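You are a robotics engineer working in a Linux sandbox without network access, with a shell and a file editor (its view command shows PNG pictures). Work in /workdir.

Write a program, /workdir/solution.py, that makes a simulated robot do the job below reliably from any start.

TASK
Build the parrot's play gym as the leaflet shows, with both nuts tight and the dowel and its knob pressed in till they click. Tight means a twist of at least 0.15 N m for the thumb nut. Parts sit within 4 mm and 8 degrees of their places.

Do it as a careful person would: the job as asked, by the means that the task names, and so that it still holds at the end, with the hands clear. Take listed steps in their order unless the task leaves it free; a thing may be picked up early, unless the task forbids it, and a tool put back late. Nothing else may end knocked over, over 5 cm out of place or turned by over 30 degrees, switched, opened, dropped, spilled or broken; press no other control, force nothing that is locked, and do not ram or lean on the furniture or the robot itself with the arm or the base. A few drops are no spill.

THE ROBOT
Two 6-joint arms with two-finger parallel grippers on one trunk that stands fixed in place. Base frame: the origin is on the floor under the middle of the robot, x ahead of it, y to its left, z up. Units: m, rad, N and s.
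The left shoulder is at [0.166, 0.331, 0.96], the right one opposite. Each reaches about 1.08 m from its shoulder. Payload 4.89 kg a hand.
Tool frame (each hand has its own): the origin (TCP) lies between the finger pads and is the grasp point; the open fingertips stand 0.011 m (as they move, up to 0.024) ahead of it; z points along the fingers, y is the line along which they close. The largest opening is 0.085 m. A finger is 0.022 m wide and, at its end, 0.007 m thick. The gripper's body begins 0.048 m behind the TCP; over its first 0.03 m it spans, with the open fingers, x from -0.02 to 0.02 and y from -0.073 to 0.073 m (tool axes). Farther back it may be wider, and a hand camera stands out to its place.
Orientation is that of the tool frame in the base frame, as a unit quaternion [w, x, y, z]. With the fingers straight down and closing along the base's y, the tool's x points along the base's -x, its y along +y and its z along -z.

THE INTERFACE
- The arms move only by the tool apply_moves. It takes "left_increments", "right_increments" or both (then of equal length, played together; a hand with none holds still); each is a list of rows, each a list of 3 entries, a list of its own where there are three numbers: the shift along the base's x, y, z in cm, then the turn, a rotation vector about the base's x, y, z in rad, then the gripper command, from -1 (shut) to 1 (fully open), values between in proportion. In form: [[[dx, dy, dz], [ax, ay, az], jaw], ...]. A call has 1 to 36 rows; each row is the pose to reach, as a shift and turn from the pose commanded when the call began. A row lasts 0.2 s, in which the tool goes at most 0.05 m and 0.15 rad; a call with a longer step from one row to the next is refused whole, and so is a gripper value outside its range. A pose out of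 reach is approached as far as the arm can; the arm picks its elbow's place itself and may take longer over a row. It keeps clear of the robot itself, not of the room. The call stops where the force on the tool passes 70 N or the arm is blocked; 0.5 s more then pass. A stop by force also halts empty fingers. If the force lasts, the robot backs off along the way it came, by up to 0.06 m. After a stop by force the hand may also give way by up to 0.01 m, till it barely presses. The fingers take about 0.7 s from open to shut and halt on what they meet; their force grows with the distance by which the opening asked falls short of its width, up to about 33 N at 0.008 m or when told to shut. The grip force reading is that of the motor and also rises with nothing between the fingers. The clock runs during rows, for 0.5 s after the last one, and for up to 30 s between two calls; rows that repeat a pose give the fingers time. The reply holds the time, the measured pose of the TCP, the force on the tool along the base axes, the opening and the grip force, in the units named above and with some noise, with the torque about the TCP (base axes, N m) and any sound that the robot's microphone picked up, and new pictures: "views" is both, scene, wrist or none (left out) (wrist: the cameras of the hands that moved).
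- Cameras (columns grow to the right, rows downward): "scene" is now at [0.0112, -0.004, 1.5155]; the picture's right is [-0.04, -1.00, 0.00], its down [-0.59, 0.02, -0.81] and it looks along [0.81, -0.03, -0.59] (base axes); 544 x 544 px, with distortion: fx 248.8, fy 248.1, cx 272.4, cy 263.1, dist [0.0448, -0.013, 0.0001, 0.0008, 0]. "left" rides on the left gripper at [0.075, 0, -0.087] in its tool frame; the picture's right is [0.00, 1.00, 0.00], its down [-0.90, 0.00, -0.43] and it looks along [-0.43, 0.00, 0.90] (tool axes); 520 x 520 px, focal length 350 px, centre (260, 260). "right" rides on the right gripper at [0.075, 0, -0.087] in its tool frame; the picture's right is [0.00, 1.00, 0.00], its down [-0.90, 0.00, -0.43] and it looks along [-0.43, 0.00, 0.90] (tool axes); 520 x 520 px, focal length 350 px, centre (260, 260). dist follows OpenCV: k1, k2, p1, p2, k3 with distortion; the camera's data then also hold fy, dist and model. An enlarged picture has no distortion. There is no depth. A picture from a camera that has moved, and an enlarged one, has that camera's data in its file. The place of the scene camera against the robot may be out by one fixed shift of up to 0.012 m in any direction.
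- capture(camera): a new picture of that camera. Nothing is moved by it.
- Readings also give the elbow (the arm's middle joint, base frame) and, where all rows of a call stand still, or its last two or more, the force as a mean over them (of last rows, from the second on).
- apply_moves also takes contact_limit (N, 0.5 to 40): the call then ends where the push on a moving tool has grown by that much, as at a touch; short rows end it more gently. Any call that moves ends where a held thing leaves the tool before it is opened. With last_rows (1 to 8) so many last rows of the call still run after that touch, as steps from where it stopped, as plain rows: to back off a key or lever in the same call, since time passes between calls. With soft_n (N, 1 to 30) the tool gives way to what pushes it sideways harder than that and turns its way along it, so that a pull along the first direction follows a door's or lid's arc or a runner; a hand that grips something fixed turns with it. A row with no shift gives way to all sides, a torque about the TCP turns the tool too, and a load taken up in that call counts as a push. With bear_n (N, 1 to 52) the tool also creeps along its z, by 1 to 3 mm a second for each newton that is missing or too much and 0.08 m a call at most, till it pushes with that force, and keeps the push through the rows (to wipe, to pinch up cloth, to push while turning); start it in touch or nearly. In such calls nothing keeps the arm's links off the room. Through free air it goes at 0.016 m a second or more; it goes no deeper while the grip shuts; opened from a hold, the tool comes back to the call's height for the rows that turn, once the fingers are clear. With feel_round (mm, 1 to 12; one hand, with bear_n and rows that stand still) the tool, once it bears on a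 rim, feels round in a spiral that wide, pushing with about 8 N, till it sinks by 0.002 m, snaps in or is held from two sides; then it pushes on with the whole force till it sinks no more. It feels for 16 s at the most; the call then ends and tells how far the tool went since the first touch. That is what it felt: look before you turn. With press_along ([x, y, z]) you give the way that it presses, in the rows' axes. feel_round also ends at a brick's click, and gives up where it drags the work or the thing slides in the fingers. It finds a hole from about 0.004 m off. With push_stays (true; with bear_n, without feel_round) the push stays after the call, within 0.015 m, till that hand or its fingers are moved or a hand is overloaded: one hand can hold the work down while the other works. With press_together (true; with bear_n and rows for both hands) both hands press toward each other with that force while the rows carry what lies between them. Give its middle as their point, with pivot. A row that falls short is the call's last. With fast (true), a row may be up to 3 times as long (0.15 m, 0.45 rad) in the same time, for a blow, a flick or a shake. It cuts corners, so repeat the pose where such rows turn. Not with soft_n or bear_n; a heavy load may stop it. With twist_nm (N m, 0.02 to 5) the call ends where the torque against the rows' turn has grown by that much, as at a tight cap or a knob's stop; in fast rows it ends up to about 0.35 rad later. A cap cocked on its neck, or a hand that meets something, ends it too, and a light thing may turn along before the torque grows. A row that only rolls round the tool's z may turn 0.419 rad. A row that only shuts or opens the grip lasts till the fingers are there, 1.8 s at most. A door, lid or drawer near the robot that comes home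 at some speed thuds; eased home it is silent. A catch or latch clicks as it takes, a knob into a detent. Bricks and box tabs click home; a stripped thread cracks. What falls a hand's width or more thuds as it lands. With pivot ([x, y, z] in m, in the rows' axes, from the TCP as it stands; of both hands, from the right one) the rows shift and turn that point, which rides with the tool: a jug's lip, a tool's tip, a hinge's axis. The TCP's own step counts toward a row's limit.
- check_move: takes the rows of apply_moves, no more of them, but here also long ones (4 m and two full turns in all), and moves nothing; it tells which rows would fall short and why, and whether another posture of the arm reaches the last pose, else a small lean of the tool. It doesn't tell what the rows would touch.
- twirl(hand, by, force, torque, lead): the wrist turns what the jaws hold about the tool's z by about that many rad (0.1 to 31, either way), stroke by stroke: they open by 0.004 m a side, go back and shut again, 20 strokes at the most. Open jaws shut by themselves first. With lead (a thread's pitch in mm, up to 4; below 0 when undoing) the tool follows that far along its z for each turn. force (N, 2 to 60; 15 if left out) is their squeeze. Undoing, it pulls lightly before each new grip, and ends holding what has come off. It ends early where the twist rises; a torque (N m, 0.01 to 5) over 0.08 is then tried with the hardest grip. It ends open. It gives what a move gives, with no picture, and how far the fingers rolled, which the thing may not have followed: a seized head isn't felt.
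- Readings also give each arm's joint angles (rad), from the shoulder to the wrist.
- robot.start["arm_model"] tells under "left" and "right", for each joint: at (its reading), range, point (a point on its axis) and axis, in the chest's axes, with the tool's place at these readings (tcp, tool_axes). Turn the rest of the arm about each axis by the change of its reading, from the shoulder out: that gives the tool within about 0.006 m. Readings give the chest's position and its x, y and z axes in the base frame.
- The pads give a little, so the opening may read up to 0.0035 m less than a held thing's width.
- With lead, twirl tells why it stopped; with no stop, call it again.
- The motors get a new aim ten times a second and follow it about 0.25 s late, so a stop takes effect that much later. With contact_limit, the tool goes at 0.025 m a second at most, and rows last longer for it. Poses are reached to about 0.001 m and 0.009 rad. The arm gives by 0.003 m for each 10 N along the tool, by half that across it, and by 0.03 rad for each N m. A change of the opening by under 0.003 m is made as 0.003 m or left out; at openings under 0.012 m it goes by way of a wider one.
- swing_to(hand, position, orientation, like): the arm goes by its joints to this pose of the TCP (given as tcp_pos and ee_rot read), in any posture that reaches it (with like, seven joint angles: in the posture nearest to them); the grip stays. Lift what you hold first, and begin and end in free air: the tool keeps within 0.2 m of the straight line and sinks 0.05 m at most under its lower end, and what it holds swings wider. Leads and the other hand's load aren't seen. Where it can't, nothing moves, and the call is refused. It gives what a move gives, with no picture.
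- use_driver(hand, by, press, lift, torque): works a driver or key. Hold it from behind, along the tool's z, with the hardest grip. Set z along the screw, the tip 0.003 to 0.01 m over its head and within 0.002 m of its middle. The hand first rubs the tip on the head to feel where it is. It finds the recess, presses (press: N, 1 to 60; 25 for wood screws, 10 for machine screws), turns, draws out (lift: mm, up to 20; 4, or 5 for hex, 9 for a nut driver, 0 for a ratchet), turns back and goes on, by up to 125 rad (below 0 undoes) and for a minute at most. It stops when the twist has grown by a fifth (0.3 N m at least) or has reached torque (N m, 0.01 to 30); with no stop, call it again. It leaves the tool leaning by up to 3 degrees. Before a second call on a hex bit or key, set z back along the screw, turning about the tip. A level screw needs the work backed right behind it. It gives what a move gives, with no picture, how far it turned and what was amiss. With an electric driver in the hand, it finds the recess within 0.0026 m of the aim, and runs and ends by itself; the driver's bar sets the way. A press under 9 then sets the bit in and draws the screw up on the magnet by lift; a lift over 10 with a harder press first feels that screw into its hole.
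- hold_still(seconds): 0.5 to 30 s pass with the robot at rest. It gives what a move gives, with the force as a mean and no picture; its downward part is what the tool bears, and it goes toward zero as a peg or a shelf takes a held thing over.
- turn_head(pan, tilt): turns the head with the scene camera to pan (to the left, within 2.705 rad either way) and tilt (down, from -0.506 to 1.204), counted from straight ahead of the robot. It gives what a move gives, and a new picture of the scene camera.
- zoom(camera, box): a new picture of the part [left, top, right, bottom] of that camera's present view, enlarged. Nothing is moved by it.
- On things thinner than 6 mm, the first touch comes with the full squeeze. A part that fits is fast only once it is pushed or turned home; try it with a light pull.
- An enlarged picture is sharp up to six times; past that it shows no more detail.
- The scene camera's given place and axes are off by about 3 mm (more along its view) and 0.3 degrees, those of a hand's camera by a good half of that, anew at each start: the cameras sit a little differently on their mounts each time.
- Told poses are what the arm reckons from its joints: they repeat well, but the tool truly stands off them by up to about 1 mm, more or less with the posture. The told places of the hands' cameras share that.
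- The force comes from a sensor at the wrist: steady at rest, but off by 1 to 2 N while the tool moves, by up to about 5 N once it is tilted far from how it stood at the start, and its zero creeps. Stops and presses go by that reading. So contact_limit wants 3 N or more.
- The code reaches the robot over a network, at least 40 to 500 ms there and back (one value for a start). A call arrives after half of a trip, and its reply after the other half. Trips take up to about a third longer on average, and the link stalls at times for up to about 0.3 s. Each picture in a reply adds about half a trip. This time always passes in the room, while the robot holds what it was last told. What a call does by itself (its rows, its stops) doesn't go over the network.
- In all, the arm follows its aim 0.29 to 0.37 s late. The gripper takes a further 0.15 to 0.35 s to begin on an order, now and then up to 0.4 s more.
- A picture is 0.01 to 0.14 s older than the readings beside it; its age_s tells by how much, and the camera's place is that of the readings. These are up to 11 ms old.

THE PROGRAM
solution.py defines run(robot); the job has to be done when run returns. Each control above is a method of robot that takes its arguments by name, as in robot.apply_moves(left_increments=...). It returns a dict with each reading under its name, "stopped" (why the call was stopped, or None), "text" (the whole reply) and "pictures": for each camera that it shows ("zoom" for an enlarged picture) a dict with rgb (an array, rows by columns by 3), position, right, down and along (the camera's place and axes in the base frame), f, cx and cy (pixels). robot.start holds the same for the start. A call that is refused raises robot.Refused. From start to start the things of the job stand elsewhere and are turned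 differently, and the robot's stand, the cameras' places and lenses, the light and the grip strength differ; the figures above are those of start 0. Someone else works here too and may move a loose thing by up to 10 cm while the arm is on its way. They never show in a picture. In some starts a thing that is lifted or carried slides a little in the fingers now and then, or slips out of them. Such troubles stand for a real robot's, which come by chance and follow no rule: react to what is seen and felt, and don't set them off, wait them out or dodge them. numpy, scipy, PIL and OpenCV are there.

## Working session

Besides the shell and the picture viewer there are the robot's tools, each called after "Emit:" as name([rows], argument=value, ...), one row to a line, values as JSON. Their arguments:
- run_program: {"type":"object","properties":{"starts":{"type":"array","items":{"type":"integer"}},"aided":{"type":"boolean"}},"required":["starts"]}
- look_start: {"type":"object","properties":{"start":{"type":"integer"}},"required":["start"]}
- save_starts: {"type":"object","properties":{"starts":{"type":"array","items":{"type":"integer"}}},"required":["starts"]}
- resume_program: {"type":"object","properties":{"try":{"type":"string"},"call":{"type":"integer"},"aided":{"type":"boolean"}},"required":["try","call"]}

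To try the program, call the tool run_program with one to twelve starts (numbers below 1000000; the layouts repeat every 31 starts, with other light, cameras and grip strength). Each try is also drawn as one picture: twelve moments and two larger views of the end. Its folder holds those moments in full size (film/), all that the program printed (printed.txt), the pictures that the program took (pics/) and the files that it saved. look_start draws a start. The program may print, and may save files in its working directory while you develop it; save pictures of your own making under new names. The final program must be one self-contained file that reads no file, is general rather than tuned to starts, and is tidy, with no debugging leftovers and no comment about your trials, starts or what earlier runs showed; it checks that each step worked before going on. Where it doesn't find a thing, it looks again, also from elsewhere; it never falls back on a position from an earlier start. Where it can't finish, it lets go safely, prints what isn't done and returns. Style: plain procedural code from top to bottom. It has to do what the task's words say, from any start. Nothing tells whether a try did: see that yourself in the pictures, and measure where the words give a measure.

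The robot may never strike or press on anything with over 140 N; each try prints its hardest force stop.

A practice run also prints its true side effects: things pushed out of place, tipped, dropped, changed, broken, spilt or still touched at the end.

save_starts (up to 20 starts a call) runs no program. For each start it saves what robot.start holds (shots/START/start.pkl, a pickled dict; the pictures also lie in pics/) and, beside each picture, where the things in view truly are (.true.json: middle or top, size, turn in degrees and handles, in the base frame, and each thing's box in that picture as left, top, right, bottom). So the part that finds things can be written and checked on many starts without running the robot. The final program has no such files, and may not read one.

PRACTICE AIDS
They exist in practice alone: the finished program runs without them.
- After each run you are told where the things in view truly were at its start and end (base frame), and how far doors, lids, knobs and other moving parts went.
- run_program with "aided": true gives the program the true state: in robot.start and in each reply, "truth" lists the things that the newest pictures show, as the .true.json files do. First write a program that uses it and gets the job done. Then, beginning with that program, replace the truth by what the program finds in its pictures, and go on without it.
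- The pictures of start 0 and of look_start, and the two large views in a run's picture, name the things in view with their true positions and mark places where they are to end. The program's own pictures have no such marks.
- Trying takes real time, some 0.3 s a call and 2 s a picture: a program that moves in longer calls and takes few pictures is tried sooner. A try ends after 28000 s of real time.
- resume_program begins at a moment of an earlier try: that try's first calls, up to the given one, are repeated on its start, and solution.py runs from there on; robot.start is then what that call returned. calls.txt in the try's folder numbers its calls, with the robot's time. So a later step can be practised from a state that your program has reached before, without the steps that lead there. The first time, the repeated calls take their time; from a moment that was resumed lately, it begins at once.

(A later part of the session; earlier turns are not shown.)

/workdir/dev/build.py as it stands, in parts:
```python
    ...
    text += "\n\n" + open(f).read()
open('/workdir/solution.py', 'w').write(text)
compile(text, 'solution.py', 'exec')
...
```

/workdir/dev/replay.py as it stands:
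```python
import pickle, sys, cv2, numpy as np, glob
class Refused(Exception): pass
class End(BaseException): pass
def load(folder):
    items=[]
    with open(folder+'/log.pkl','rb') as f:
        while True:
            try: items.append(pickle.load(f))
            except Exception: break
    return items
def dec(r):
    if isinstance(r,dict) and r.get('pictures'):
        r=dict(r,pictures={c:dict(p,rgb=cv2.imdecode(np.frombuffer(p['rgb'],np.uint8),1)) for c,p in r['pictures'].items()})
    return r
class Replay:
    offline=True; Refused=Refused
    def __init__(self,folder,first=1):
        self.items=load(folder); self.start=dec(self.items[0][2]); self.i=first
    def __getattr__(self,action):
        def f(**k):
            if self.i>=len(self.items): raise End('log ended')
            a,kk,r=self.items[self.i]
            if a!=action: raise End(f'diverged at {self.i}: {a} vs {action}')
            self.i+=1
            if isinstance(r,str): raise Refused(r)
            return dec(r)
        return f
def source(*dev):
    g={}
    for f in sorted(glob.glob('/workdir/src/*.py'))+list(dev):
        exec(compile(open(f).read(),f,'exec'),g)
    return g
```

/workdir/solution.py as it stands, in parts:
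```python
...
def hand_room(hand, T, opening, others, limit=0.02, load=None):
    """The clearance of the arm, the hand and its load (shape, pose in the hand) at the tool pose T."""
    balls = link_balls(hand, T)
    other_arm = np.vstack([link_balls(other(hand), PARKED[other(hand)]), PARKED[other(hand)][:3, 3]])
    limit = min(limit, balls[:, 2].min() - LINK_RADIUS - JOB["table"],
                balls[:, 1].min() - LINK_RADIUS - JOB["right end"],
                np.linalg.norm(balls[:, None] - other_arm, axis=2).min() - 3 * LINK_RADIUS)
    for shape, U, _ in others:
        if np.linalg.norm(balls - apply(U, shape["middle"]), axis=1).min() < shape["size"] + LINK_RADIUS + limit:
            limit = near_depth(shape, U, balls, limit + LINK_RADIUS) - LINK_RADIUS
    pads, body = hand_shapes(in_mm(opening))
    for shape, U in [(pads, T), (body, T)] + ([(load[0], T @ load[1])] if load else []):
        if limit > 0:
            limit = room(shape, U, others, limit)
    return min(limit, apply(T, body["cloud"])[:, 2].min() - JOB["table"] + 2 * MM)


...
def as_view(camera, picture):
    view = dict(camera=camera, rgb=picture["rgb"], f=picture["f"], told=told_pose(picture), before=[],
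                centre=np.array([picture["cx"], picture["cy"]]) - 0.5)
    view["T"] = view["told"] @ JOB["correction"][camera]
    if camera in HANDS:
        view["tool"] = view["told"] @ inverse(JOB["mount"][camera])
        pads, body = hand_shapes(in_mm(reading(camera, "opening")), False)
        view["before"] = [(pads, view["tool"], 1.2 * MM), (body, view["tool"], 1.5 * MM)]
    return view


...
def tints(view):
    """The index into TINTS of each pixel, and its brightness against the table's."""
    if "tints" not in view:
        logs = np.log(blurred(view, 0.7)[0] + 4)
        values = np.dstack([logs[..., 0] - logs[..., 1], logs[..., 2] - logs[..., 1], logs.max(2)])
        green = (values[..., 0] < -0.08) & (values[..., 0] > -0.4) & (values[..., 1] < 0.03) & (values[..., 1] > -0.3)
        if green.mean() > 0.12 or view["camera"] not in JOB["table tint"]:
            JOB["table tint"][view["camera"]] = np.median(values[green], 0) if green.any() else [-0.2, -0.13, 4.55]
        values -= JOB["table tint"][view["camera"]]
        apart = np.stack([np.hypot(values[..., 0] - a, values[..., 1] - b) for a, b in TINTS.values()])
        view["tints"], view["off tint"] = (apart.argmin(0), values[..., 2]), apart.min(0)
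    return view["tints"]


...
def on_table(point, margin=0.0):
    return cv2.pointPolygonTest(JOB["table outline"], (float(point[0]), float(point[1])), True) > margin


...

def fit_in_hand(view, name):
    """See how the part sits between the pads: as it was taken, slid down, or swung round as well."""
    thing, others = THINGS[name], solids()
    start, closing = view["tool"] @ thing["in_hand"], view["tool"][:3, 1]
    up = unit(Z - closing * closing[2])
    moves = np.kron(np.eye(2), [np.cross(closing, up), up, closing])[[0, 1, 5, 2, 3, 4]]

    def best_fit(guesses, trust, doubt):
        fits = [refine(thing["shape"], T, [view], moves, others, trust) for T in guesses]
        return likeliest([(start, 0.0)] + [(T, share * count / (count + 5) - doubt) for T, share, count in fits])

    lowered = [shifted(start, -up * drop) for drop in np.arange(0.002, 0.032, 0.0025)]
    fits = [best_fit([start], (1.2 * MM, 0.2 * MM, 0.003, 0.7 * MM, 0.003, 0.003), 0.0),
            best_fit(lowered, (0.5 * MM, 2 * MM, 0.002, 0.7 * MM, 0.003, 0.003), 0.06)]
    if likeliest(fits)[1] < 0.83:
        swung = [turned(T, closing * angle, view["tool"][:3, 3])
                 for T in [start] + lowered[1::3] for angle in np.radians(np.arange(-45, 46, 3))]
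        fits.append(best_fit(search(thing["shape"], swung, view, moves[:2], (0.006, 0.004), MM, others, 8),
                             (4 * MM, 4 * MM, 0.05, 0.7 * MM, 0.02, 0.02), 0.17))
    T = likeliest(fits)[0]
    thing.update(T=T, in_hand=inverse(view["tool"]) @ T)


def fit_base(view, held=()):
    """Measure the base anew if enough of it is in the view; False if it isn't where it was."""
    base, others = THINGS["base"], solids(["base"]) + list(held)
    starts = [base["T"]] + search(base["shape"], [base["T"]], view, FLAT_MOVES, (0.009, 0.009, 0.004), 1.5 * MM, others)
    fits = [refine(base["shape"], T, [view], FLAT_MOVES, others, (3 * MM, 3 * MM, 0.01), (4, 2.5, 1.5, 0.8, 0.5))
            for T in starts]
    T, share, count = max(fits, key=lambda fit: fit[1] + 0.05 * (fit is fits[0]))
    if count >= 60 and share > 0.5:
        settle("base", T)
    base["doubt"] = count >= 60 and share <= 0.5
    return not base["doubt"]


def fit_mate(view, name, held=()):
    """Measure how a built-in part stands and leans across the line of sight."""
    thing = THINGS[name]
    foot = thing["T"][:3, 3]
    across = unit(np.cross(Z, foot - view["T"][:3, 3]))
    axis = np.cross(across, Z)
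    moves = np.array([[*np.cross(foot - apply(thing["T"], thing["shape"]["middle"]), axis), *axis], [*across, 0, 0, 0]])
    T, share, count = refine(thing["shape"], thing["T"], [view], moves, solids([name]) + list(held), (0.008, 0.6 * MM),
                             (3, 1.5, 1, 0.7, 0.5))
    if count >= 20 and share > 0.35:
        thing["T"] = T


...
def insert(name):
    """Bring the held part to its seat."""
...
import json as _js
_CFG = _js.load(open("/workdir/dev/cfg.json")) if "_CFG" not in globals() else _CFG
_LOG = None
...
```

View /workdir/dev/a.png

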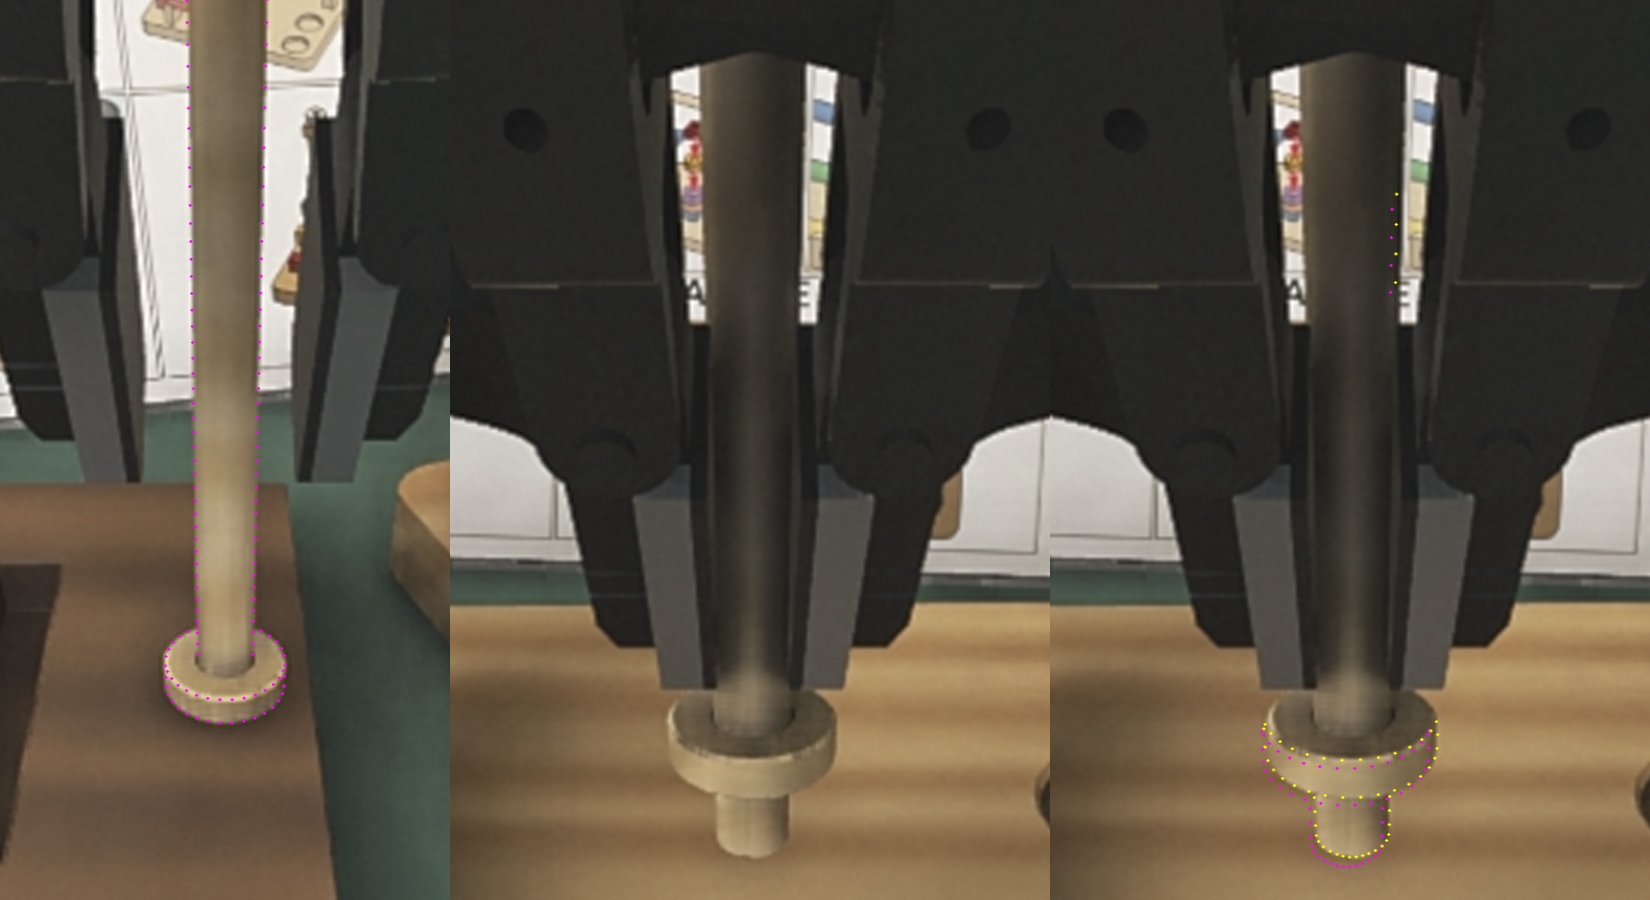

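View /workdir/dev/b.png

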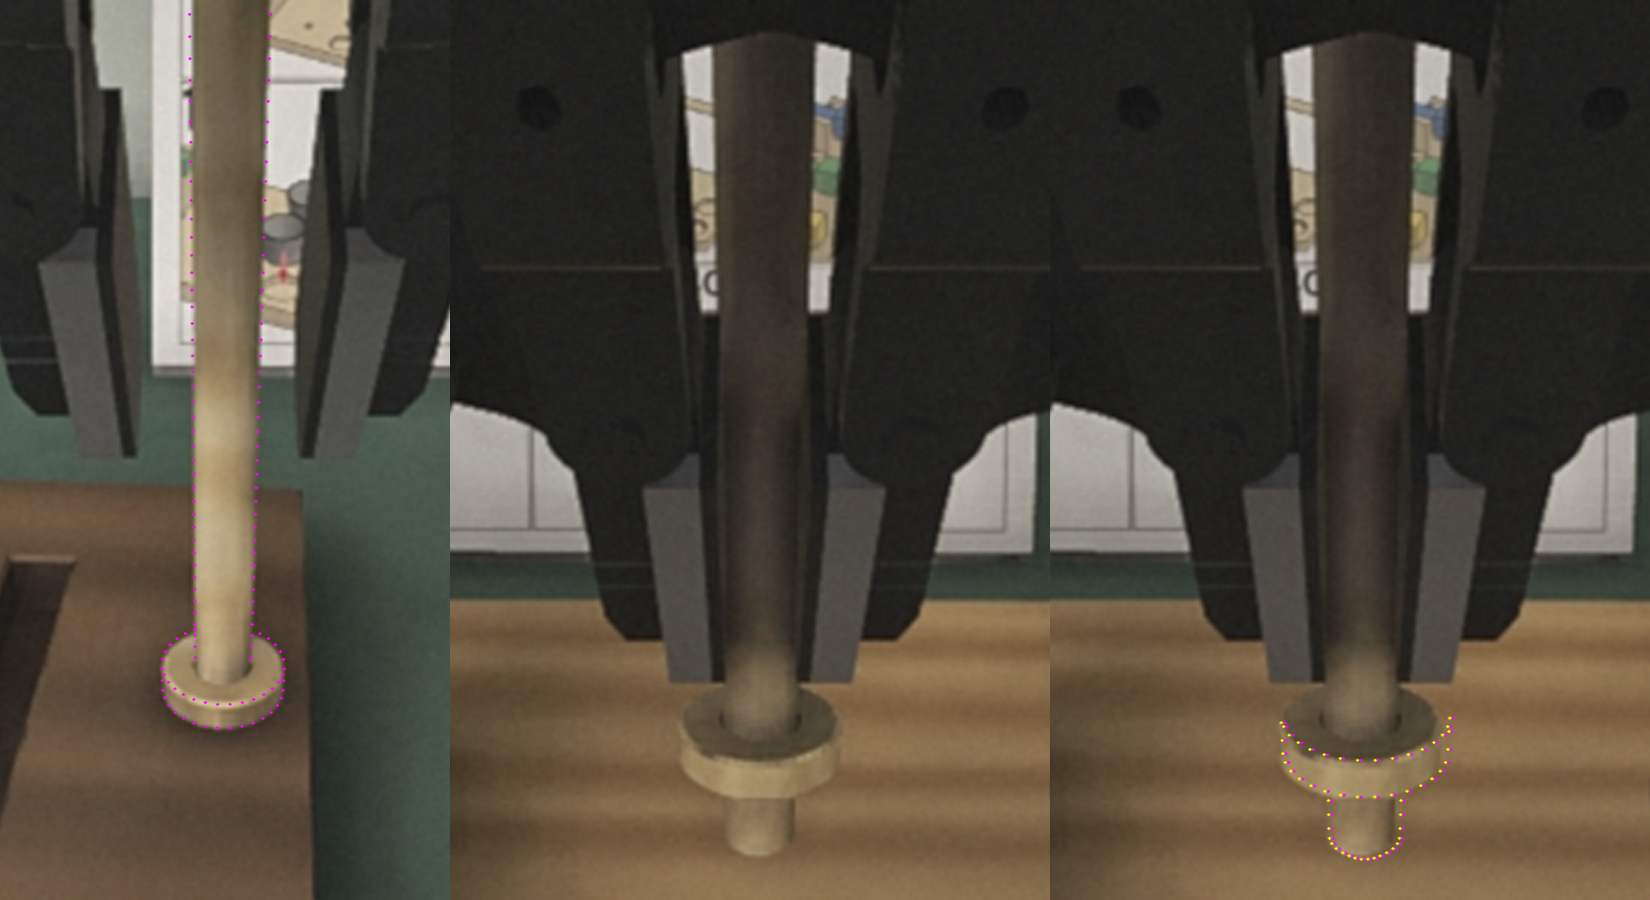

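```bash
cd /workdir; for d in runs/016_* runs/017_* runs/018_* runs/020_*; do echo $d; grep -h -e "sight .*side" $d/trace.txt | cut -c1-120; sed -n '/plan dowel/,/inspect dowel/p' $d/trace.txt | grep -e "plan dowel" -e sight -e "in hand" -e lower -e "went" -e "inspect dowel" | head -9 | cut -c1-130; done
```

```text
runs/016_start0
[75 184s]  sight left ladder side True d(0.1 -0.1 0.0 | 0.0 0.0 0.0) ERR(-0.5 -0.8 0.4 t0)
[89 212s]  sight right ladder side True d(0.3 -0.2 0.0 | 0.0 0.0 0.0) ERR(-0.1 -0.8 0.4 t0)
[174 397s] plan dowel left c3.4 t30 a-4 undr s0.599 -> t30 a-0 undr s0.662  grip [-10.   0.  39.] (2s)
[176 407s]  sight dowel True d(-0.5 0.2 0.0 | 0.0 0.0 0.0) true?
[185 423s] plan dowel left c8.7 t16 a62 undr s0.650 -> t7 a-60 undr s0.670 STAGE(649.0 -105.0 751.7 y120.0 l93.0) grip [-22.   0. 
[187 436s]  sight dowel False d(0.0 0.0 0.0 | 0.0 0.0 0.0) true?
[191 442s] plan dowel left c8.7 t16 a62 undr s0.651 -> t7 a-60 undr s0.670 STAGE(649.0 -105.0 751.7 y120.0 l93.0) grip [-22.   0. 
[193 455s]  sight dowel False d(0.0 0.0 0.0 | 0.0 0.0 0.0) true?
[197 461s] plan dowel left c8.6 t23 a178 over s0.796 -> t70 a30 undr s0.711  grip [-19. -11.  36.] (4s)
[199 475s]  sight dowel False d(0.0 0.0 0.0 | 0.0 0.0 0.0) true?
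[203 481s] plan dowel left c8.6 t23 a178 over s0.795 -> t70 a30 undr s0.711  grip [-19. -11.  36.] (4s)
runs/016_start1
[72 166s]  sight left ladder side True d(-0.5 0.3 0.0 | 0.0 0.0 -0.0) ERR(-0.1 -0.8 -0.3 t0)
[89 197s]  sight right ladder side True d(0.1 0.2 0.0 | 0.0 0.0 0.1) ERR(0.1 -0.6 -0.3 t0)
runs/016_start2
[76 214s]  sight left ladder side True d(-0.6 0.1 0.0 | 0.0 0.0 -0.2) ERR(0.1 0.1 -0.8 t0)
[90 246s]  sight right ladder side True d(-0.0 -0.1 0.0 | 0.0 0.0 -0.2) ERR(0.2 0.5 -0.8 t0)
[160 412s] plan dowel left c3.3 t30 a-8 undr s0.668 -> t30 a-7 undr s0.700  grip [-10.   0.  39.] (1s)
[162 422s]  sight dowel True d(0.3 -0.2 0.0 | 0.0 0.0 0.0) true?
[168 437s]  in hand 0.84 0.83 0.90 d(0.6 0.2 0.0 | -0.0 -0.0 0.0) true? 
[170 441s]  in hand 0.80 0.75 0.86 d(0.3 -0.0 0.0 | -0.0 -0.0 0.0) true? 
[171 446s]  lower short 6.2 dF [ 0.4 -0.3 -4. ] stopped
[181 469s]  sight blue block True d(0.9 -0.1 0.0 | 0.0 0.0 0.7) ERR(0.8 -0.1 -0.8 t0)
[187 483s]  in hand 0.93 0.93 d(-0.5 -0.2 -0.0 | -0.0 -0.0 -0.0) ERR(0.4 1.1 -1.1 t0) 
[189 487s]  in hand 0.93 0.94 d(-0.0 -0.0 -0.0 | -0.0 -0.0 0.0) ERR(0.0 1.0 -0.1 t0) 
[191 499s]  lower short -0.6 dF [-0.5 -0.1 -0.2] stopped
runs/017_start1
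runs/017_start2
runs/017_start3
runs/017_start4
runs/017_start5
[233 705s]  sight left ladder side True d(-0.1 0.1 0.0 | 0.0 0.0 -0.0) ERR(-0.1 0.2 0.6 t0)
[247 734s]  sight right ladder side True d(-0.1 -0.3 0.0 | 0.0 0.0 -0.0) ERR(0.3 -0.8 0.6 t0)
[319 890s] plan dowel left c2.4 t30 a-12 undr s0.657 -> t30 a0 undr s0.665  grip [-10.   0.  39.] (2s)
[321 900s]  sight dowel True d(-0.3 0.2 0.0 | 0.0 0.0 0.0) true?
[327 915s]  in hand 0.60 0.30 0.73 d(0.8 -0.2 0.0 | -0.0 -0.0 0.0) true? ALT d(4.4 -0.5 -2.4 | -0.4 -0.2 0.0)
[329 918s]  in hand 0.70 0.47 0.68 d(0.5 -0.2 0.0 | -0.0 -0.0 0.0) true? 
[330 922s]  lower short 7.5 dF [ 0.5 -0.9 -3. ] stopped
[349 963s]  sight blue block True d(-0.8 1.5 0.0 | 0.0 0.0 1.5) ERR(1.1 0.0 0.6 t0)
[355 976s]  in hand 0.92 0.91 d(-0.2 -0.2 -0.0 | -0.0 -0.0 -0.0) ERR(0.3 -0.1 0.2 t0) 
[357 978s]  in hand 0.92 0.92 d(-0.0 -0.1 -0.0 | -0.0 -0.0 0.0) ERR(-0.0 -0.1 -0.3 t0) 
[372 1014s]  lower short -0.2 dF [0.3 0.1 0.3] stopped
runs/017_start7
[284 710s]  sight left ladder side True d(-0.4 0.0 0.0 | 0.0 0.0 0.3) ERR(0.7 -1.1 0.6 t0)
[298 738s]  sight right ladder side True d(0.1 0.1 0.0 | 0.0 0.0 0.3) ERR(0.5 -1.3 0.6 t0)
[371 881s] plan dowel left c2.4 t30 a-9 undr s0.591 -> t30 a-3 undr s0.652  grip [-10.   0.  39.] (2s)
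[373 891s]  sight dowel True d(-0.8 0.0 0.0 | 0.0 0.0 0.0) true?
[379 903s]  in hand 0.85 0.44 d(1.2 -0.5 0.0 | -0.0 -0.0 -0.0) true? 
[381 905s]  in hand 0.83 0.84 0.84 d(0.3 0.0 0.0 | -0.0 -0.0 0.0) true? 
[382 909s]  lower short 8.9 dF [ 0.1 -0.3  0.9] stopped
[390 925s]  sight blue block True d(-0.2 0.4 0.0 | 0.0 0.0 0.3) ERR(0.1 -0.4 0.6 t0)
[396 937s]  in hand 0.87 0.85 d(0.0 0.1 -0.0 | -0.0 -0.0 0.0) ERR(0.7 -0.0 0.5 t0) 
[398 940s]  in hand 0.89 0.88 d(-0.0 0.0 -0.0 | -0.0 -0.0 0.0) ERR(0.9 -0.2 0.5 t0) 
[401 951s]  lower short 1.8 dF [-1.   0.5 -0.1] stopped
runs/018_start1
runs/018_start2
[290 903s]  sight left ladder side True d(-0.8 0.1 0.0 | 0.0 0.0 -0.1) ERR(-0.2 -0.0 -0.7 t0)
[304 935s]  sight right ladder side True d(0.1 -0.5 0.0 | 0.0 0.0 -0.1) ERR(0.1 0.0 -0.7 t0)
[375 1103s] plan dowel left c2.4 t30 a-8 undr s0.668 -> t30 a-8 undr s0.698  grip [-10.  -0.  39.] (1s)
[377 1113s]  sight dowel True d(0.2 0.4 0.0 | 0.0 0.0 0.0) true?
[383 1128s]  in hand 0.89 0.80 d(0.6 0.2 0.0 | 0.0 -0.0 0.0) true? 
[385 1131s]  in hand 0.84 0.84 0.86 d(0.4 -0.0 0.0 | 0.0 -0.0 0.0) true? 
[386 1136s]  lower short 10.8 dF [-0.7  0.4  0. ] stopped
[399 1163s]  sight blue block True d(0.6 -0.0 0.0 | 0.0 0.0 0.5) ERR(0.9 -0.2 -0.7 t0)
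[405 1177s]  in hand 0.94 0.93 d(-0.4 -0.3 -0.0 | -0.0 -0.0 -0.0) ERR(-0.6 0.9 -0.6 t0) 
[407 1180s]  in hand 0.93 0.93 d(-0.0 0.0 -0.0 | -0.0 -0.0 0.0) ERR(-0.4 0.3 -0.3 t0) 
[441 1249s]  in hand 0.94 0.94 d(-0.0 -0.0 -0.0 | -0.0 0.0 0.0) ERR(-0.5 1.2 -0.8 t0) 
runs/018_start3
runs/018_start4
runs/018_start6
[282 830s]  sight left ladder side True d(-0.2 0.2 0.0 | 0.0 0.0 0.0) ERR(0.1 0.5 1.1 t0)
[296 860s]  sight right ladder side True d(-0.4 -0.2 0.0 | 0.0 0.0 0.0) ERR(-0.7 -0.5 1.1 t0)
[366 1011s] plan dowel left c2.4 t30 a5 undr s0.615 -> t30 a-1 undr s0.650  grip [-10.  -0.  39.] (2s)
[368 1021s]  sight dowel True d(-0.5 0.1 0.0 | 0.0 0.0 0.0) true?
[374 1035s]  in hand 0.88 0.35 d(1.4 -0.2 0.0 | -0.0 -0.0 -0.0) true? 
[376 1038s]  in hand 0.83 0.83 0.82 d(0.1 -0.0 0.0 | -0.0 -0.0 -0.0) true? 
[377 1043s]  lower short 7.5 dF [ 2.2 -1.4 -1.9] stopped
[393 1083s]  sight blue block True d(0.8 0.7 0.0 | 0.0 0.0 0.3) ERR(0.8 0.6 1.1 t0)
[399 1097s]  in hand 0.95 0.94 d(-0.0 -0.1 -0.0 | -0.0 -0.0 -0.0) ERR(0.0 1.0 1.3 t0) 
[401 1100s]  in hand 0.95 0.94 d(-0.0 -0.1 -0.0 | -0.0 -0.0 0.0) ERR(-0.3 1.1 0.7 t0) 
[404 1113s]  lower short -0.5 dF [-0.3  0.4  1.3] stopped
runs/018_start8
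runs/020_start15
[365 948s]  sight left ladder side True d(-0.9 0.3 0.0 | 0.0 0.0 -0.0) ERR(-0.1 0.1 0.5 t0)
[383 983s]  sight right ladder side True d(0.4 -0.1 0.0 | 0.0 0.0 0.0) ERR(-0.4 -0.7 0.5 t0)
runs/020_start4
[322 868s]  sight left ladder side True d(-0.4 0.1 0.0 | 0.0 0.0 -0.0) ERR(0.8 -0.4 0.2 t0)
[343 907s]  sight right ladder side True d(0.0 0.0 0.0 | 0.0 0.0 0.1) ERR(0.5 0.4 0.2 t0)
[431 1079s] plan dowel left c2.4 t30 a-10 undr s0.587 -> t30 a8 undr s0.649  grip [-10.   0.  39.] (2s)
[433 1088s]  sight dowel True d(0.7 -0.3 0.0 | 0.0 0.0 0.0) true?
[439 1102s]  in hand 0.61 0.41 0.67 d(-3.8 -1.2 4.4 | -0.2 -2.6 -0.0) true?
[441 1105s]  in hand 0.82 0.74 0.62 d(-0.0 -0.0 -0.0 | 0.0 0.0 0.0) true?
[443 1108s]  in hand 0.80 0.74 0.62 d(0.0 0.0 0.0 | 0.0 0.0 0.0) true?
[444 1111s]  lower short 18.6 dF [ 0.4 -0.3  1. ] stopped
[446 1119s]   text: the left tool went since the first touch: [-0.0038, -0.001, -0.01]
[464 1160s]  inspect dowel True 0.76 (rival 0.77) d(0.3 -0.4 0.3 | 0.2 0.1 0.1) true?
[626 1473s] plan dowel right c11.8 t65 a16 undr s0.622 -> t23 a-120 over s0.733 STAGE(649.0 -45.0 751.5 y-120.0 l93.0) grip [-21. 
runs/020_start9
[385 905s]  sight left ladder side True d(-0.8 0.1 0.0 | 0.0 0.0 -0.3) ERR(0.5 0.4 -0.2 t0)
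[403 941s]  sight right ladder side True d(0.1 -0.2 0.0 | 0.0 0.0 -0.2) ERR(0.5 0.3 -0.2 t0)
[498 1129s] plan dowel left c2.4 t30 a1 undr s0.610 -> t30 a1 undr s0.671  grip [-10.   0.  39.] (2s)
[500 1136s]  sight dowel True d(-3.7 -1.2 0.0 | 0.0 0.0 0.0) true?
[506 1149s]  in hand 0.54 0.40 0.30 d(0.0 0.4 -0.0 | 0.0 -0.0 0.0) true?
[508 1152s]  in hand 0.58 0.52 0.14 d(-0.0 0.0 -0.0 | 0.0 -0.0 0.0) true?
[510 1155s]  in hand 0.63 0.53 0.19 d(0.0 -0.0 -0.0 | -0.0 -0.0 0.0) true?
[511 1158s]  lower short 17.7 dF [ 0.4 -0.8  0.4] stopped
[513 1165s]   text: the left tool went since the first touch: [-0.0024, -0.0004, -0.0104]
[528 1198s]  inspect dowel True 0.81 (rival 0.65) d(-0.6 -0.4 0.9 | -0.5 0.7 -0.0) true?
```

```bash
cd /workdir; cat > dev/grab.py <<'E'
"""grab.py run... : replay with the run's own program and keep the state before each measuring step"""
import sys,copy,re; sys.path.insert(0,'dev')
from replay import *
for run in sys.argv[1:]:
    run,_,stop=run.partition(':'); stop=int(stop or 9999)
    src=open(run+'/solution.py').read().replace('_js.load(open("/workdir/dev/cfg.json"))','{}')
    g={'_CFG':{}}; exec(compile(src,'sol','exec'),g); out=[]; R=Replay(run)
    g['_say']=lambda *a: None
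    def hook(fn):
        f=g[fn]
        def h(*a,**k):
            if R.i>stop: raise End('enough')
            name=next((x for x in a if isinstance(x,str) and x in g['THINGS']),None)
            rec=dict(fn=fn,name=name,n=R.i-1,things={n:{k:v for k,v in t.items() if k!='shape' or n=='leaflet'} for n,t in g['THINGS'].items()},
                     job={k:copy.deepcopy(g['JOB'].get(k)) for k in ('correction','table','table tint','table outline','right end','mount','truth')},args=[x for x in a if isinstance(x,(str,np.ndarray))])
            out.append(rec); r=f(*a,**k); rec['result']=r if isinstance(r,(bool,np.bool_)) else None
            rec['after']=name and g['THINGS'][name]['T']
            return r
        g[fn]=h
    for fn in ('sight','fit_in_hand','inspect','fit_mate','fit_base','travel'):
        if fn in g: hook(fn)
    try: g['run'](R)
    except End as e: print(run,e)
    pickle.dump(out,open(run+'/grab.pkl','wb')); print(run,R.i,len(R.items),len(out),flush=True)
E
(OMP_NUM_THREADS=1 python dev/grab.py runs/020_start15 runs/020_start4:622 runs/018_start4 runs/018_start8 runs/018_start3 > /tmp/g1.txt 2>&1 &  OMP_NUM_THREADS=1 python dev/grab.py runs/020_start9:662 runs/018_start2 runs/018_start6 runs/017_start5 runs/017_start7 > /tmp/g2.txt 2>&1; wait); tail -n 20 /tmp/g1.txt /tmp/g2.txt | cut -c1-200
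```

```text
==> /tmp/g1.txt <==
the blue block does not go in
the blue block does not go in
the blue block does not go in
runs/020_start4 enough
runs/020_start4 625 914 222
the perch has slipped out of the fingers
there is no grip that brings the perch to its place
there is no grip that brings the perch to its place
there is no grip that brings the perch to its place
gave up perch
runs/018_start4 84 84 39
the right post has slipped out of the fingers
the fingers did not get hold of the right post
the fingers did not get hold of the right post
the fingers did not get hold of the right post
gave up right post
runs/018_start8 70 70 24
the fingers did not get hold of the right post
gave up right post
runs/018_start3 89 89 48

==> /tmp/g2.txt <==
the orange wheel is not where it was
runs/020_start9 enough
runs/020_start9 665 1187 241
the blue block does not go in
the blue block does not go in
the blue block does not go in
the blue block does not go in
gave up blue block
runs/018_start2 547 547 182
runs/018_start6 521 521 246
runs/017_start5 512 512 256
runs/017_start7 517 517 236
```

```bash
cd /workdir; ls; wc -l src/*.py; cat src/00_head.py src/10_geometry.py src/25_kit.py
```

```text
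dev
pics
runs
shots
solution.py
src
start0
    43 src/00_head.py
   174 src/10_geometry.py
    92 src/20_parts.py
    69 src/25_kit.py
   183 src/30_vision.py
   276 src/40_motion.py
   180 src/50_finding.py
   192 src/60_survey.py
   279 src/70_planning.py
   244 src/75_looking.py
   114 src/80_handling.py
   183 src/85_fitting.py
   120 src/90_job.py
  2149 total
"""Builds the parrot's play gym as its leaflet shows.

Every part has a shape model that is fitted to the edges in the pictures: to find it, to see how it
sits in the fingers, and to check it once it is built in. Grips and routes are chosen by reach and
by clearance from everything that has been seen.
"""
import functools
import itertools

import cv2
import numpy as np
from scipy.spatial import ConvexHull
from scipy.spatial.transform import Rotation

MM = 0.001
FULL_OPENING = 0.085
FINGER_GAP = 0.009                   # how much wider than a part the fingers open for it
LEAST_ROOM, AMPLE_ROOM = 0.0012, 0.007
HOVER = 0.008                        # how far a part hovers over its first touch while it is lined up
LIFT_OFF = 0.02
SLIDE = 0.02                         # how far a part may have slid down in the fingers unnoticed
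AWKWARD = 6.0                        # the cost of a grip from which laying the part down first may pay
NUT_TWIST = 0.25                     # N m, well over the 0.15 that counts as tight
HANDS = ("left", "right")
CAMERAS = HANDS + ("scene",)
BOARDS = ("base", "rack")
MAX_STRETCH = 0.806                  # shoulder to wrist; the arm is straight at 0.817
LINK_RADIUS = 0.055
TABLE_GUESS = 0.74                   # the table's height until the hands' cameras have measured it
FOUND = 0.45                         # the likeness from which a thing counts as seen
SURE = 0.65                          # the likeness from which one picture is enough
X, Y, Z = np.eye(3)
MOVES = np.eye(6)                    # shifts along x, y, z, then turns about them
FLAT_MOVES = MOVES[[0, 1, 5]]

JOB = {}                             # the robot, its newest readings and its calibration
THINGS = {}                          # what is known of each thing, by name


class Mishap(Exception):
    """A step went wrong in a way that looking and trying again may mend."""


# ---------------------------------------------------------------- poses and solids

def in_mm(length):
    return int(round(float(length) / MM))


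def unit(v):
    v = np.asarray(v, float)
    return v / np.maximum(np.linalg.norm(v, axis=-1, keepdims=True), 1e-12)


def pose(xyz=(0, 0, 0), turn=(0, 0, 0)):
    """A 4x4 pose from a place and a rotation vector."""
    T = np.eye(4)
    T[:3, :3] = Rotation.from_rotvec(turn).as_matrix()
    T[:3, 3] = xyz
    return T


def frame(x, y, z, origin):
    return np.vstack([np.c_[x, y, z, origin], [0, 0, 0, 1]])


def spin(axis, degrees):
    return pose(turn=np.radians(degrees) * np.asarray(axis, float))


def inverse(T):
    out = np.eye(4)
    out[:3, :3] = T[:3, :3].T
    out[:3, 3] = -T[:3, :3].T @ T[:3, 3]
    return out


def apply(T, points):
    return np.asarray(points, float) @ T[:3, :3].T + T[:3, 3]


def shifted(T, shift):
    return pose(shift) @ T


def turned(T, turn, about):
    """The pose T turned by a rotation vector about a point."""
    return pose(about, turn) @ pose(-np.asarray(about)) @ T


def turn_between(A, B):
    return Rotation.from_matrix(B[:3, :3] @ A[:3, :3].T).as_rotvec()


def heading(T):
    return np.degrees(np.arctan2(T[1, 0], T[0, 0]))


def lean(T):
    return np.degrees(np.arccos(np.clip(T[2, 2], -1, 1)))


def farthest(shape, A, B):
    """How far at most the shape's corners lie apart between two poses."""
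    return np.linalg.norm(apply(A, shape["cloud"]) - apply(B, shape["cloud"]), axis=1).max()


def box(x, y, z):
    return np.array(list(itertools.product(x, y, z)), float)


def lathe(profile, sides=32):
    """Corners of a round solid about z, from (radius, height) pairs."""
    a = np.arange(sides) * 2 * np.pi / sides
    return np.vstack([np.c_[r * np.cos(a), r * np.sin(a), np.full(sides, z)] for r, z in profile])


def rod_y(radius, y):
    return lathe([(radius, y[0]), (radius, y[1])])[:, [0, 2, 1]]


def slab(outline, span, order):
    """Corners of a flat outline drawn out over a span; order maps (a, b, span) to x, y, z."""
    return np.array([(a, b, c) for a, b in outline for c in span], float)[:, order]


def rounded(x, y, z, radius):
    """A box whose edges are rounded, as its core and the radius."""
    return box(*[(lo + radius, hi - radius) for lo, hi in (x, y, z)]), radius


def along(a, b, spacing):
    count = max(1, int(round(np.linalg.norm(b - a) / spacing)))
    return a + (b - a) * ((np.arange(count) + 0.5) / count)[:, None]


def mouth(outline, z, chamfer, up=1):
    """Edge samples of a hole's mouth with this outline (anticlockwise, mm) in a face at height z."""
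    rows, top = [], np.array([0, 0, up], float)
    ring = np.c_[outline, np.full(len(outline), z)]
    for a, b in zip(ring, np.roll(ring, -1, 0)):
        inward = np.cross([0, 0, 1], unit(b - a))
        slope = unit(top + inward)
        for p in along(a, b, 2.5):
            rows.append([*(p - chamfer * top), *unit(b - a), *slope, *slope, 0, 0, -1])
            rows.append([*(p - chamfer * inward), *unit(b - a), *top, *slope, 1, 0, -1])
    return rows


def circle(x, y, radius, sides=24):
    return lathe([(radius / np.cos(np.pi / sides), 0)], sides)[:, :2] + [x, y]


def oblong(x, y, dx, dy):
    return np.array([(x - dx, y - dy), (x + dx, y - dy), (x + dx, y + dy), (x - dx, y + dy)])


def depth_outside(shape, points):
    """For each point and each convex piece: how far the point lies outside (below 0: inside)."""
    return np.maximum.reduceat(points @ shape["planes"][:, :3].T + shape["planes"][:, 3],
                               shape["starts"], axis=1)


def make_shape(pieces, marks=(), spacing=2.5, mesh=5.0):
    """A shape made of convex pieces (corners in mm): its planes, edge samples and skin points."""
    planes, starts, rows, skin, corners = [], [], list(marks), [], []
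    for index, piece in enumerate(pieces):
        points, radius = piece if isinstance(piece, tuple) else (piece, 0.0)
        hull = ConvexHull(points)
        faces = hull.equations
        starts.append(sum(map(len, planes)))
        planes.append(np.unique(faces.round(5), axis=0) - [0, 0, 0, radius])
        corners.append(points + radius * np.sign(points - points.mean(0)))
        for f, triangle in enumerate(hull.simplices):
            a, b, c = corners[-1][triangle]
            steps = int(max(np.linalg.norm([b - a, c - a, c - b], axis=1)) / mesh) + 1
            i, j = np.triu_indices(steps + 1)
            skin.append(a + np.outer(i, b - a) / steps + np.outer(j - i, c - a) / steps)
            for k, g in enumerate(hull.neighbors[f]):
                bend = faces[f, :3] @ faces[g, :3]
                if g > f and bend < 0.99999:
                    a, b = points[np.delete(triangle, k)]
                    rows += [[*p, *unit(b - a), *faces[f, :3], *faces[g, :3], bend > 0.6, radius, index]
                             for p in along(a, b, spacing)]
    rows, skin = np.array(rows, float), np.vstack(skin)
    skin = skin[np.unique(np.round(skin / (0.6 * mesh)), axis=0, return_index=True)[1]]
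    shape = dict(planes=np.vstack(planes) * [1, 1, 1, MM], starts=np.array(starts),
                 corners=[c * MM for c in corners])
    owner = rows[:, 14].astype(int)
    buried = depth_outside(shape, (rows[:, :3] + rows[:, 13:14] * (rows[:, 6:9] + rows[:, 9:12])) * MM) < 0.2 * MM
    buried[np.arange(len(rows)), owner] = False
    rows = rows[~buried.any(1) | (owner < 0)]
    cloud = np.vstack(shape["corners"])
    middle, skin = (cloud.min(0) + cloud.max(0)) / 2, np.vstack([skin * MM, cloud])
    shape.update(points=rows[:, :3] * MM, tangent=rows[:, 3:6], face_a=rows[:, 6:9], face_b=rows[:, 9:12],
                 smooth=rows[:, 12] > 0, radius=rows[:, 13] * MM, owner=rows[:, 14].astype(int),
                 skin=skin, cores=np.array([c.mean(0) for c in shape["corners"]])[depth_outside(shape, skin).argmin(1)],
                 cloud=cloud, middle=middle, low=cloud.min(0), high=cloud.max(0),
                 size=np.linalg.norm(cloud - middle, axis=1).max())
    return shape


def hidden(shape, points, eye, owner=None, grow=0.0):
    """Which points the shape hides from the eye (all in the shape's own frame)."""
    normals = shape["planes"][:, :3]
    height = points @ normals.T + shape["planes"][:, 3] - grow
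    rate = (eye - points) @ normals.T
    rate[np.abs(rate) < 1e-12] = 1e-12
    cross = -height / rate
    enter = np.maximum.reduceat(np.where(rate < 0, cross, 0.0), shape["starts"], axis=1)
    leave = np.minimum.reduceat(np.where(rate > 0, cross, 1.0), shape["starts"], axis=1)
    blocked = np.maximum(enter, 0) < np.minimum(leave, 1)
    if owner is not None:
        blocked[(owner[:, None] == np.arange(blocked.shape[1])) | (owner[:, None] == -1) & (leave < 0.03)] = False
    return blocked.any(1)


def kind(turns, pinches=(), lying=(), area=600, tinted=0.7, flip=None):
    """What a kind of part has besides its shape.

    turns: how many turns about z leave it the same; flip: the height (mm) about which it can be turned over as well;
    pinches: (point, closing axis, width, extra cost); lying: the ways it can rest other than upright, each with the
    turn that repeats it; area: what it covers from above (mm2); tinted: the share of it that shows its colour."""
    return dict(turns=np.array([spin(Z, 360 * k / turns) for k in range(turns)]), pinches=pinches,
                flips=[np.eye(4)] + ([] if flip is None else [pose(2 * flip * MM * Z) @ spin(X, 180)]),
                rests=[(np.eye(4), 0 if turns == ROUND else 360 / turns), *lying], area=area, tinted=tinted)


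def bar_pinches(places, rolls, z, width):
    return [((0, y, z), np.array([np.cos(roll), 0, s * np.sin(roll)]), width, abs(y) / 80 + roll)
            for y in places for roll in np.radians(rolls) for s in ((1, -1) if roll else (1,))]


def pinches_at(heights, closing, width):
    """Pinches across a small part: the first is the best, the others are for when it has fallen awkwardly."""
    return [((0, 0, z), closing, width, 1.5 * (z != heights[0])) for z in heights]


ROUND = 24
ON_SIDE, ON_EDGE, UPSIDE_DOWN = (spin(Y, 90), 360), (spin(Y, 90), 180), (spin(X, 180), 0)
KINDS = {
    "base": kind(1, area=64000),
    "rack": kind(1, area=30000),
    "post": kind(4, [((0, 0, z), Y, 22, z / 300) for z in (60, 80, 100, 120, 138)], [ON_SIDE], 3000),
    "perch": kind(2, bar_pinches((0, -60, 60), (0, 7, 13, 22, 32, 73), 9, 18), [ON_EDGE], 5500, flip=9),
    "nut": kind(ROUND, pinches_at((10, 5, 15), Y, 28), [UPSIDE_DOWN, ON_SIDE], tinted=0.4),
    "side": kind(1, [((x, 0, z), s * Y, 12, abs(x) / 100) for s in (1, -1)
                     for x, z in ((48, 95), (16, 70), (0, 45), (-16, 43), (32, 80))]
                 + [((48, y, 107), s * X, 32, 3) for s in (1, -1) for y in (3, -3)],
                 [(spin(X, 90), 360), (spin(X, -90), 360)], 1500),
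    "rung": kind(2, bar_pinches((0,), (0, 7, 13, 22), 0, 14), area=1800),
    "dowel": kind(ROUND, [((0, 0, z), Y, 10, z / 25) for z in (15, 22, 35, 55, 80, 105)], [(spin(Y, 93), 360)], 900),
    "block": kind(4, pinches_at((9, 15), Y, 31.8) + [((0, 0, 9), unit(X + Y), 43.6, 4)], [ON_EDGE], 1000, flip=9),
    "hexagon": kind(6, pinches_at((9, 15), X, 34.3) + [((0, 0, 9), Y, 39.6, 3)], [ON_EDGE], 1000, flip=9),
    "wheel": kind(ROUND, pinches_at((9, 15), Y, 38), [ON_EDGE], 1000, flip=8),
    "knob": kind(ROUND, pinches_at((9, 16), Y, 24), [ON_SIDE], 450),
    "cup": kind(ROUND, [((0, 0, 35), Y, 49.8, 0), ((0, 0, 6), Y, 43.8, 2)], [UPSIDE_DOWN, (spin(Y, 85), 360)], 1900, 0.25),
}
STOPS = {"nut": 5.5, "dowel": 8, "knob": 1.5}    # how far over its seat a part stops before it is turned or pressed


def leaflet_steps():
    """The parts in the leaflet's order.

    Each has a name, kind, colour, seat over the base's top (mm), the parts that it goes onto,
    and how far (mm) it slides from the first touch to its seat."""
    posts, sides = ("left post", "right post"), ("left ladder side", "right ladder side")
    slot_x, slot_y = np.mean(LADDER_SLOTS, 0)
    stack = (("blue", "block", 6.5), ("orange", "wheel", 24.5), ("purple", "hexagon", 40.5), ("yellow", "wheel", 58.5),
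             ("red", "block", 74.5), ("green", "knob", 105))
    return [
        *[(name, "post", "wood", (*hole, 0), (), 16) for name, hole in zip(posts[::-1], POST_HOLES[::-1])],
        ("perch", "perch", "wood", (POST_HOLES[0][0], 0, 150), posts, 26),
        *[(f"{side} nut", "nut", "white", (*hole, 168), (post,), 8) for side, hole, post in zip(HANDS, POST_HOLES, posts)],
        *[(name, "side", "wood", (*slot, 0), (), 12) for name, slot in zip(sides, LADDER_SLOTS)],
        *[(f"{colour} rung", "rung", colour, (slot_x + x, slot_y, z + 7), sides, 20)
          for colour, (x, z) in zip(("red", "yellow", "green", "blue"), NOTCHES)],
        ("dowel", "dowel", "wood", (*DOWEL_HOLE, 0), (), 15),
        *[(f"{colour} {piece}", piece, colour, (*DOWEL_HOLE, z), ("dowel",), 119 - z) for colour, piece, z in stack],
        *[(f"{row} cup", "cup", "steel", (*hole, -9), (), 9) for row, hole in zip(("back", "front"), CUP_HOLES)],
    ]


ORDER = [step[0] for step in leaflet_steps()]
```

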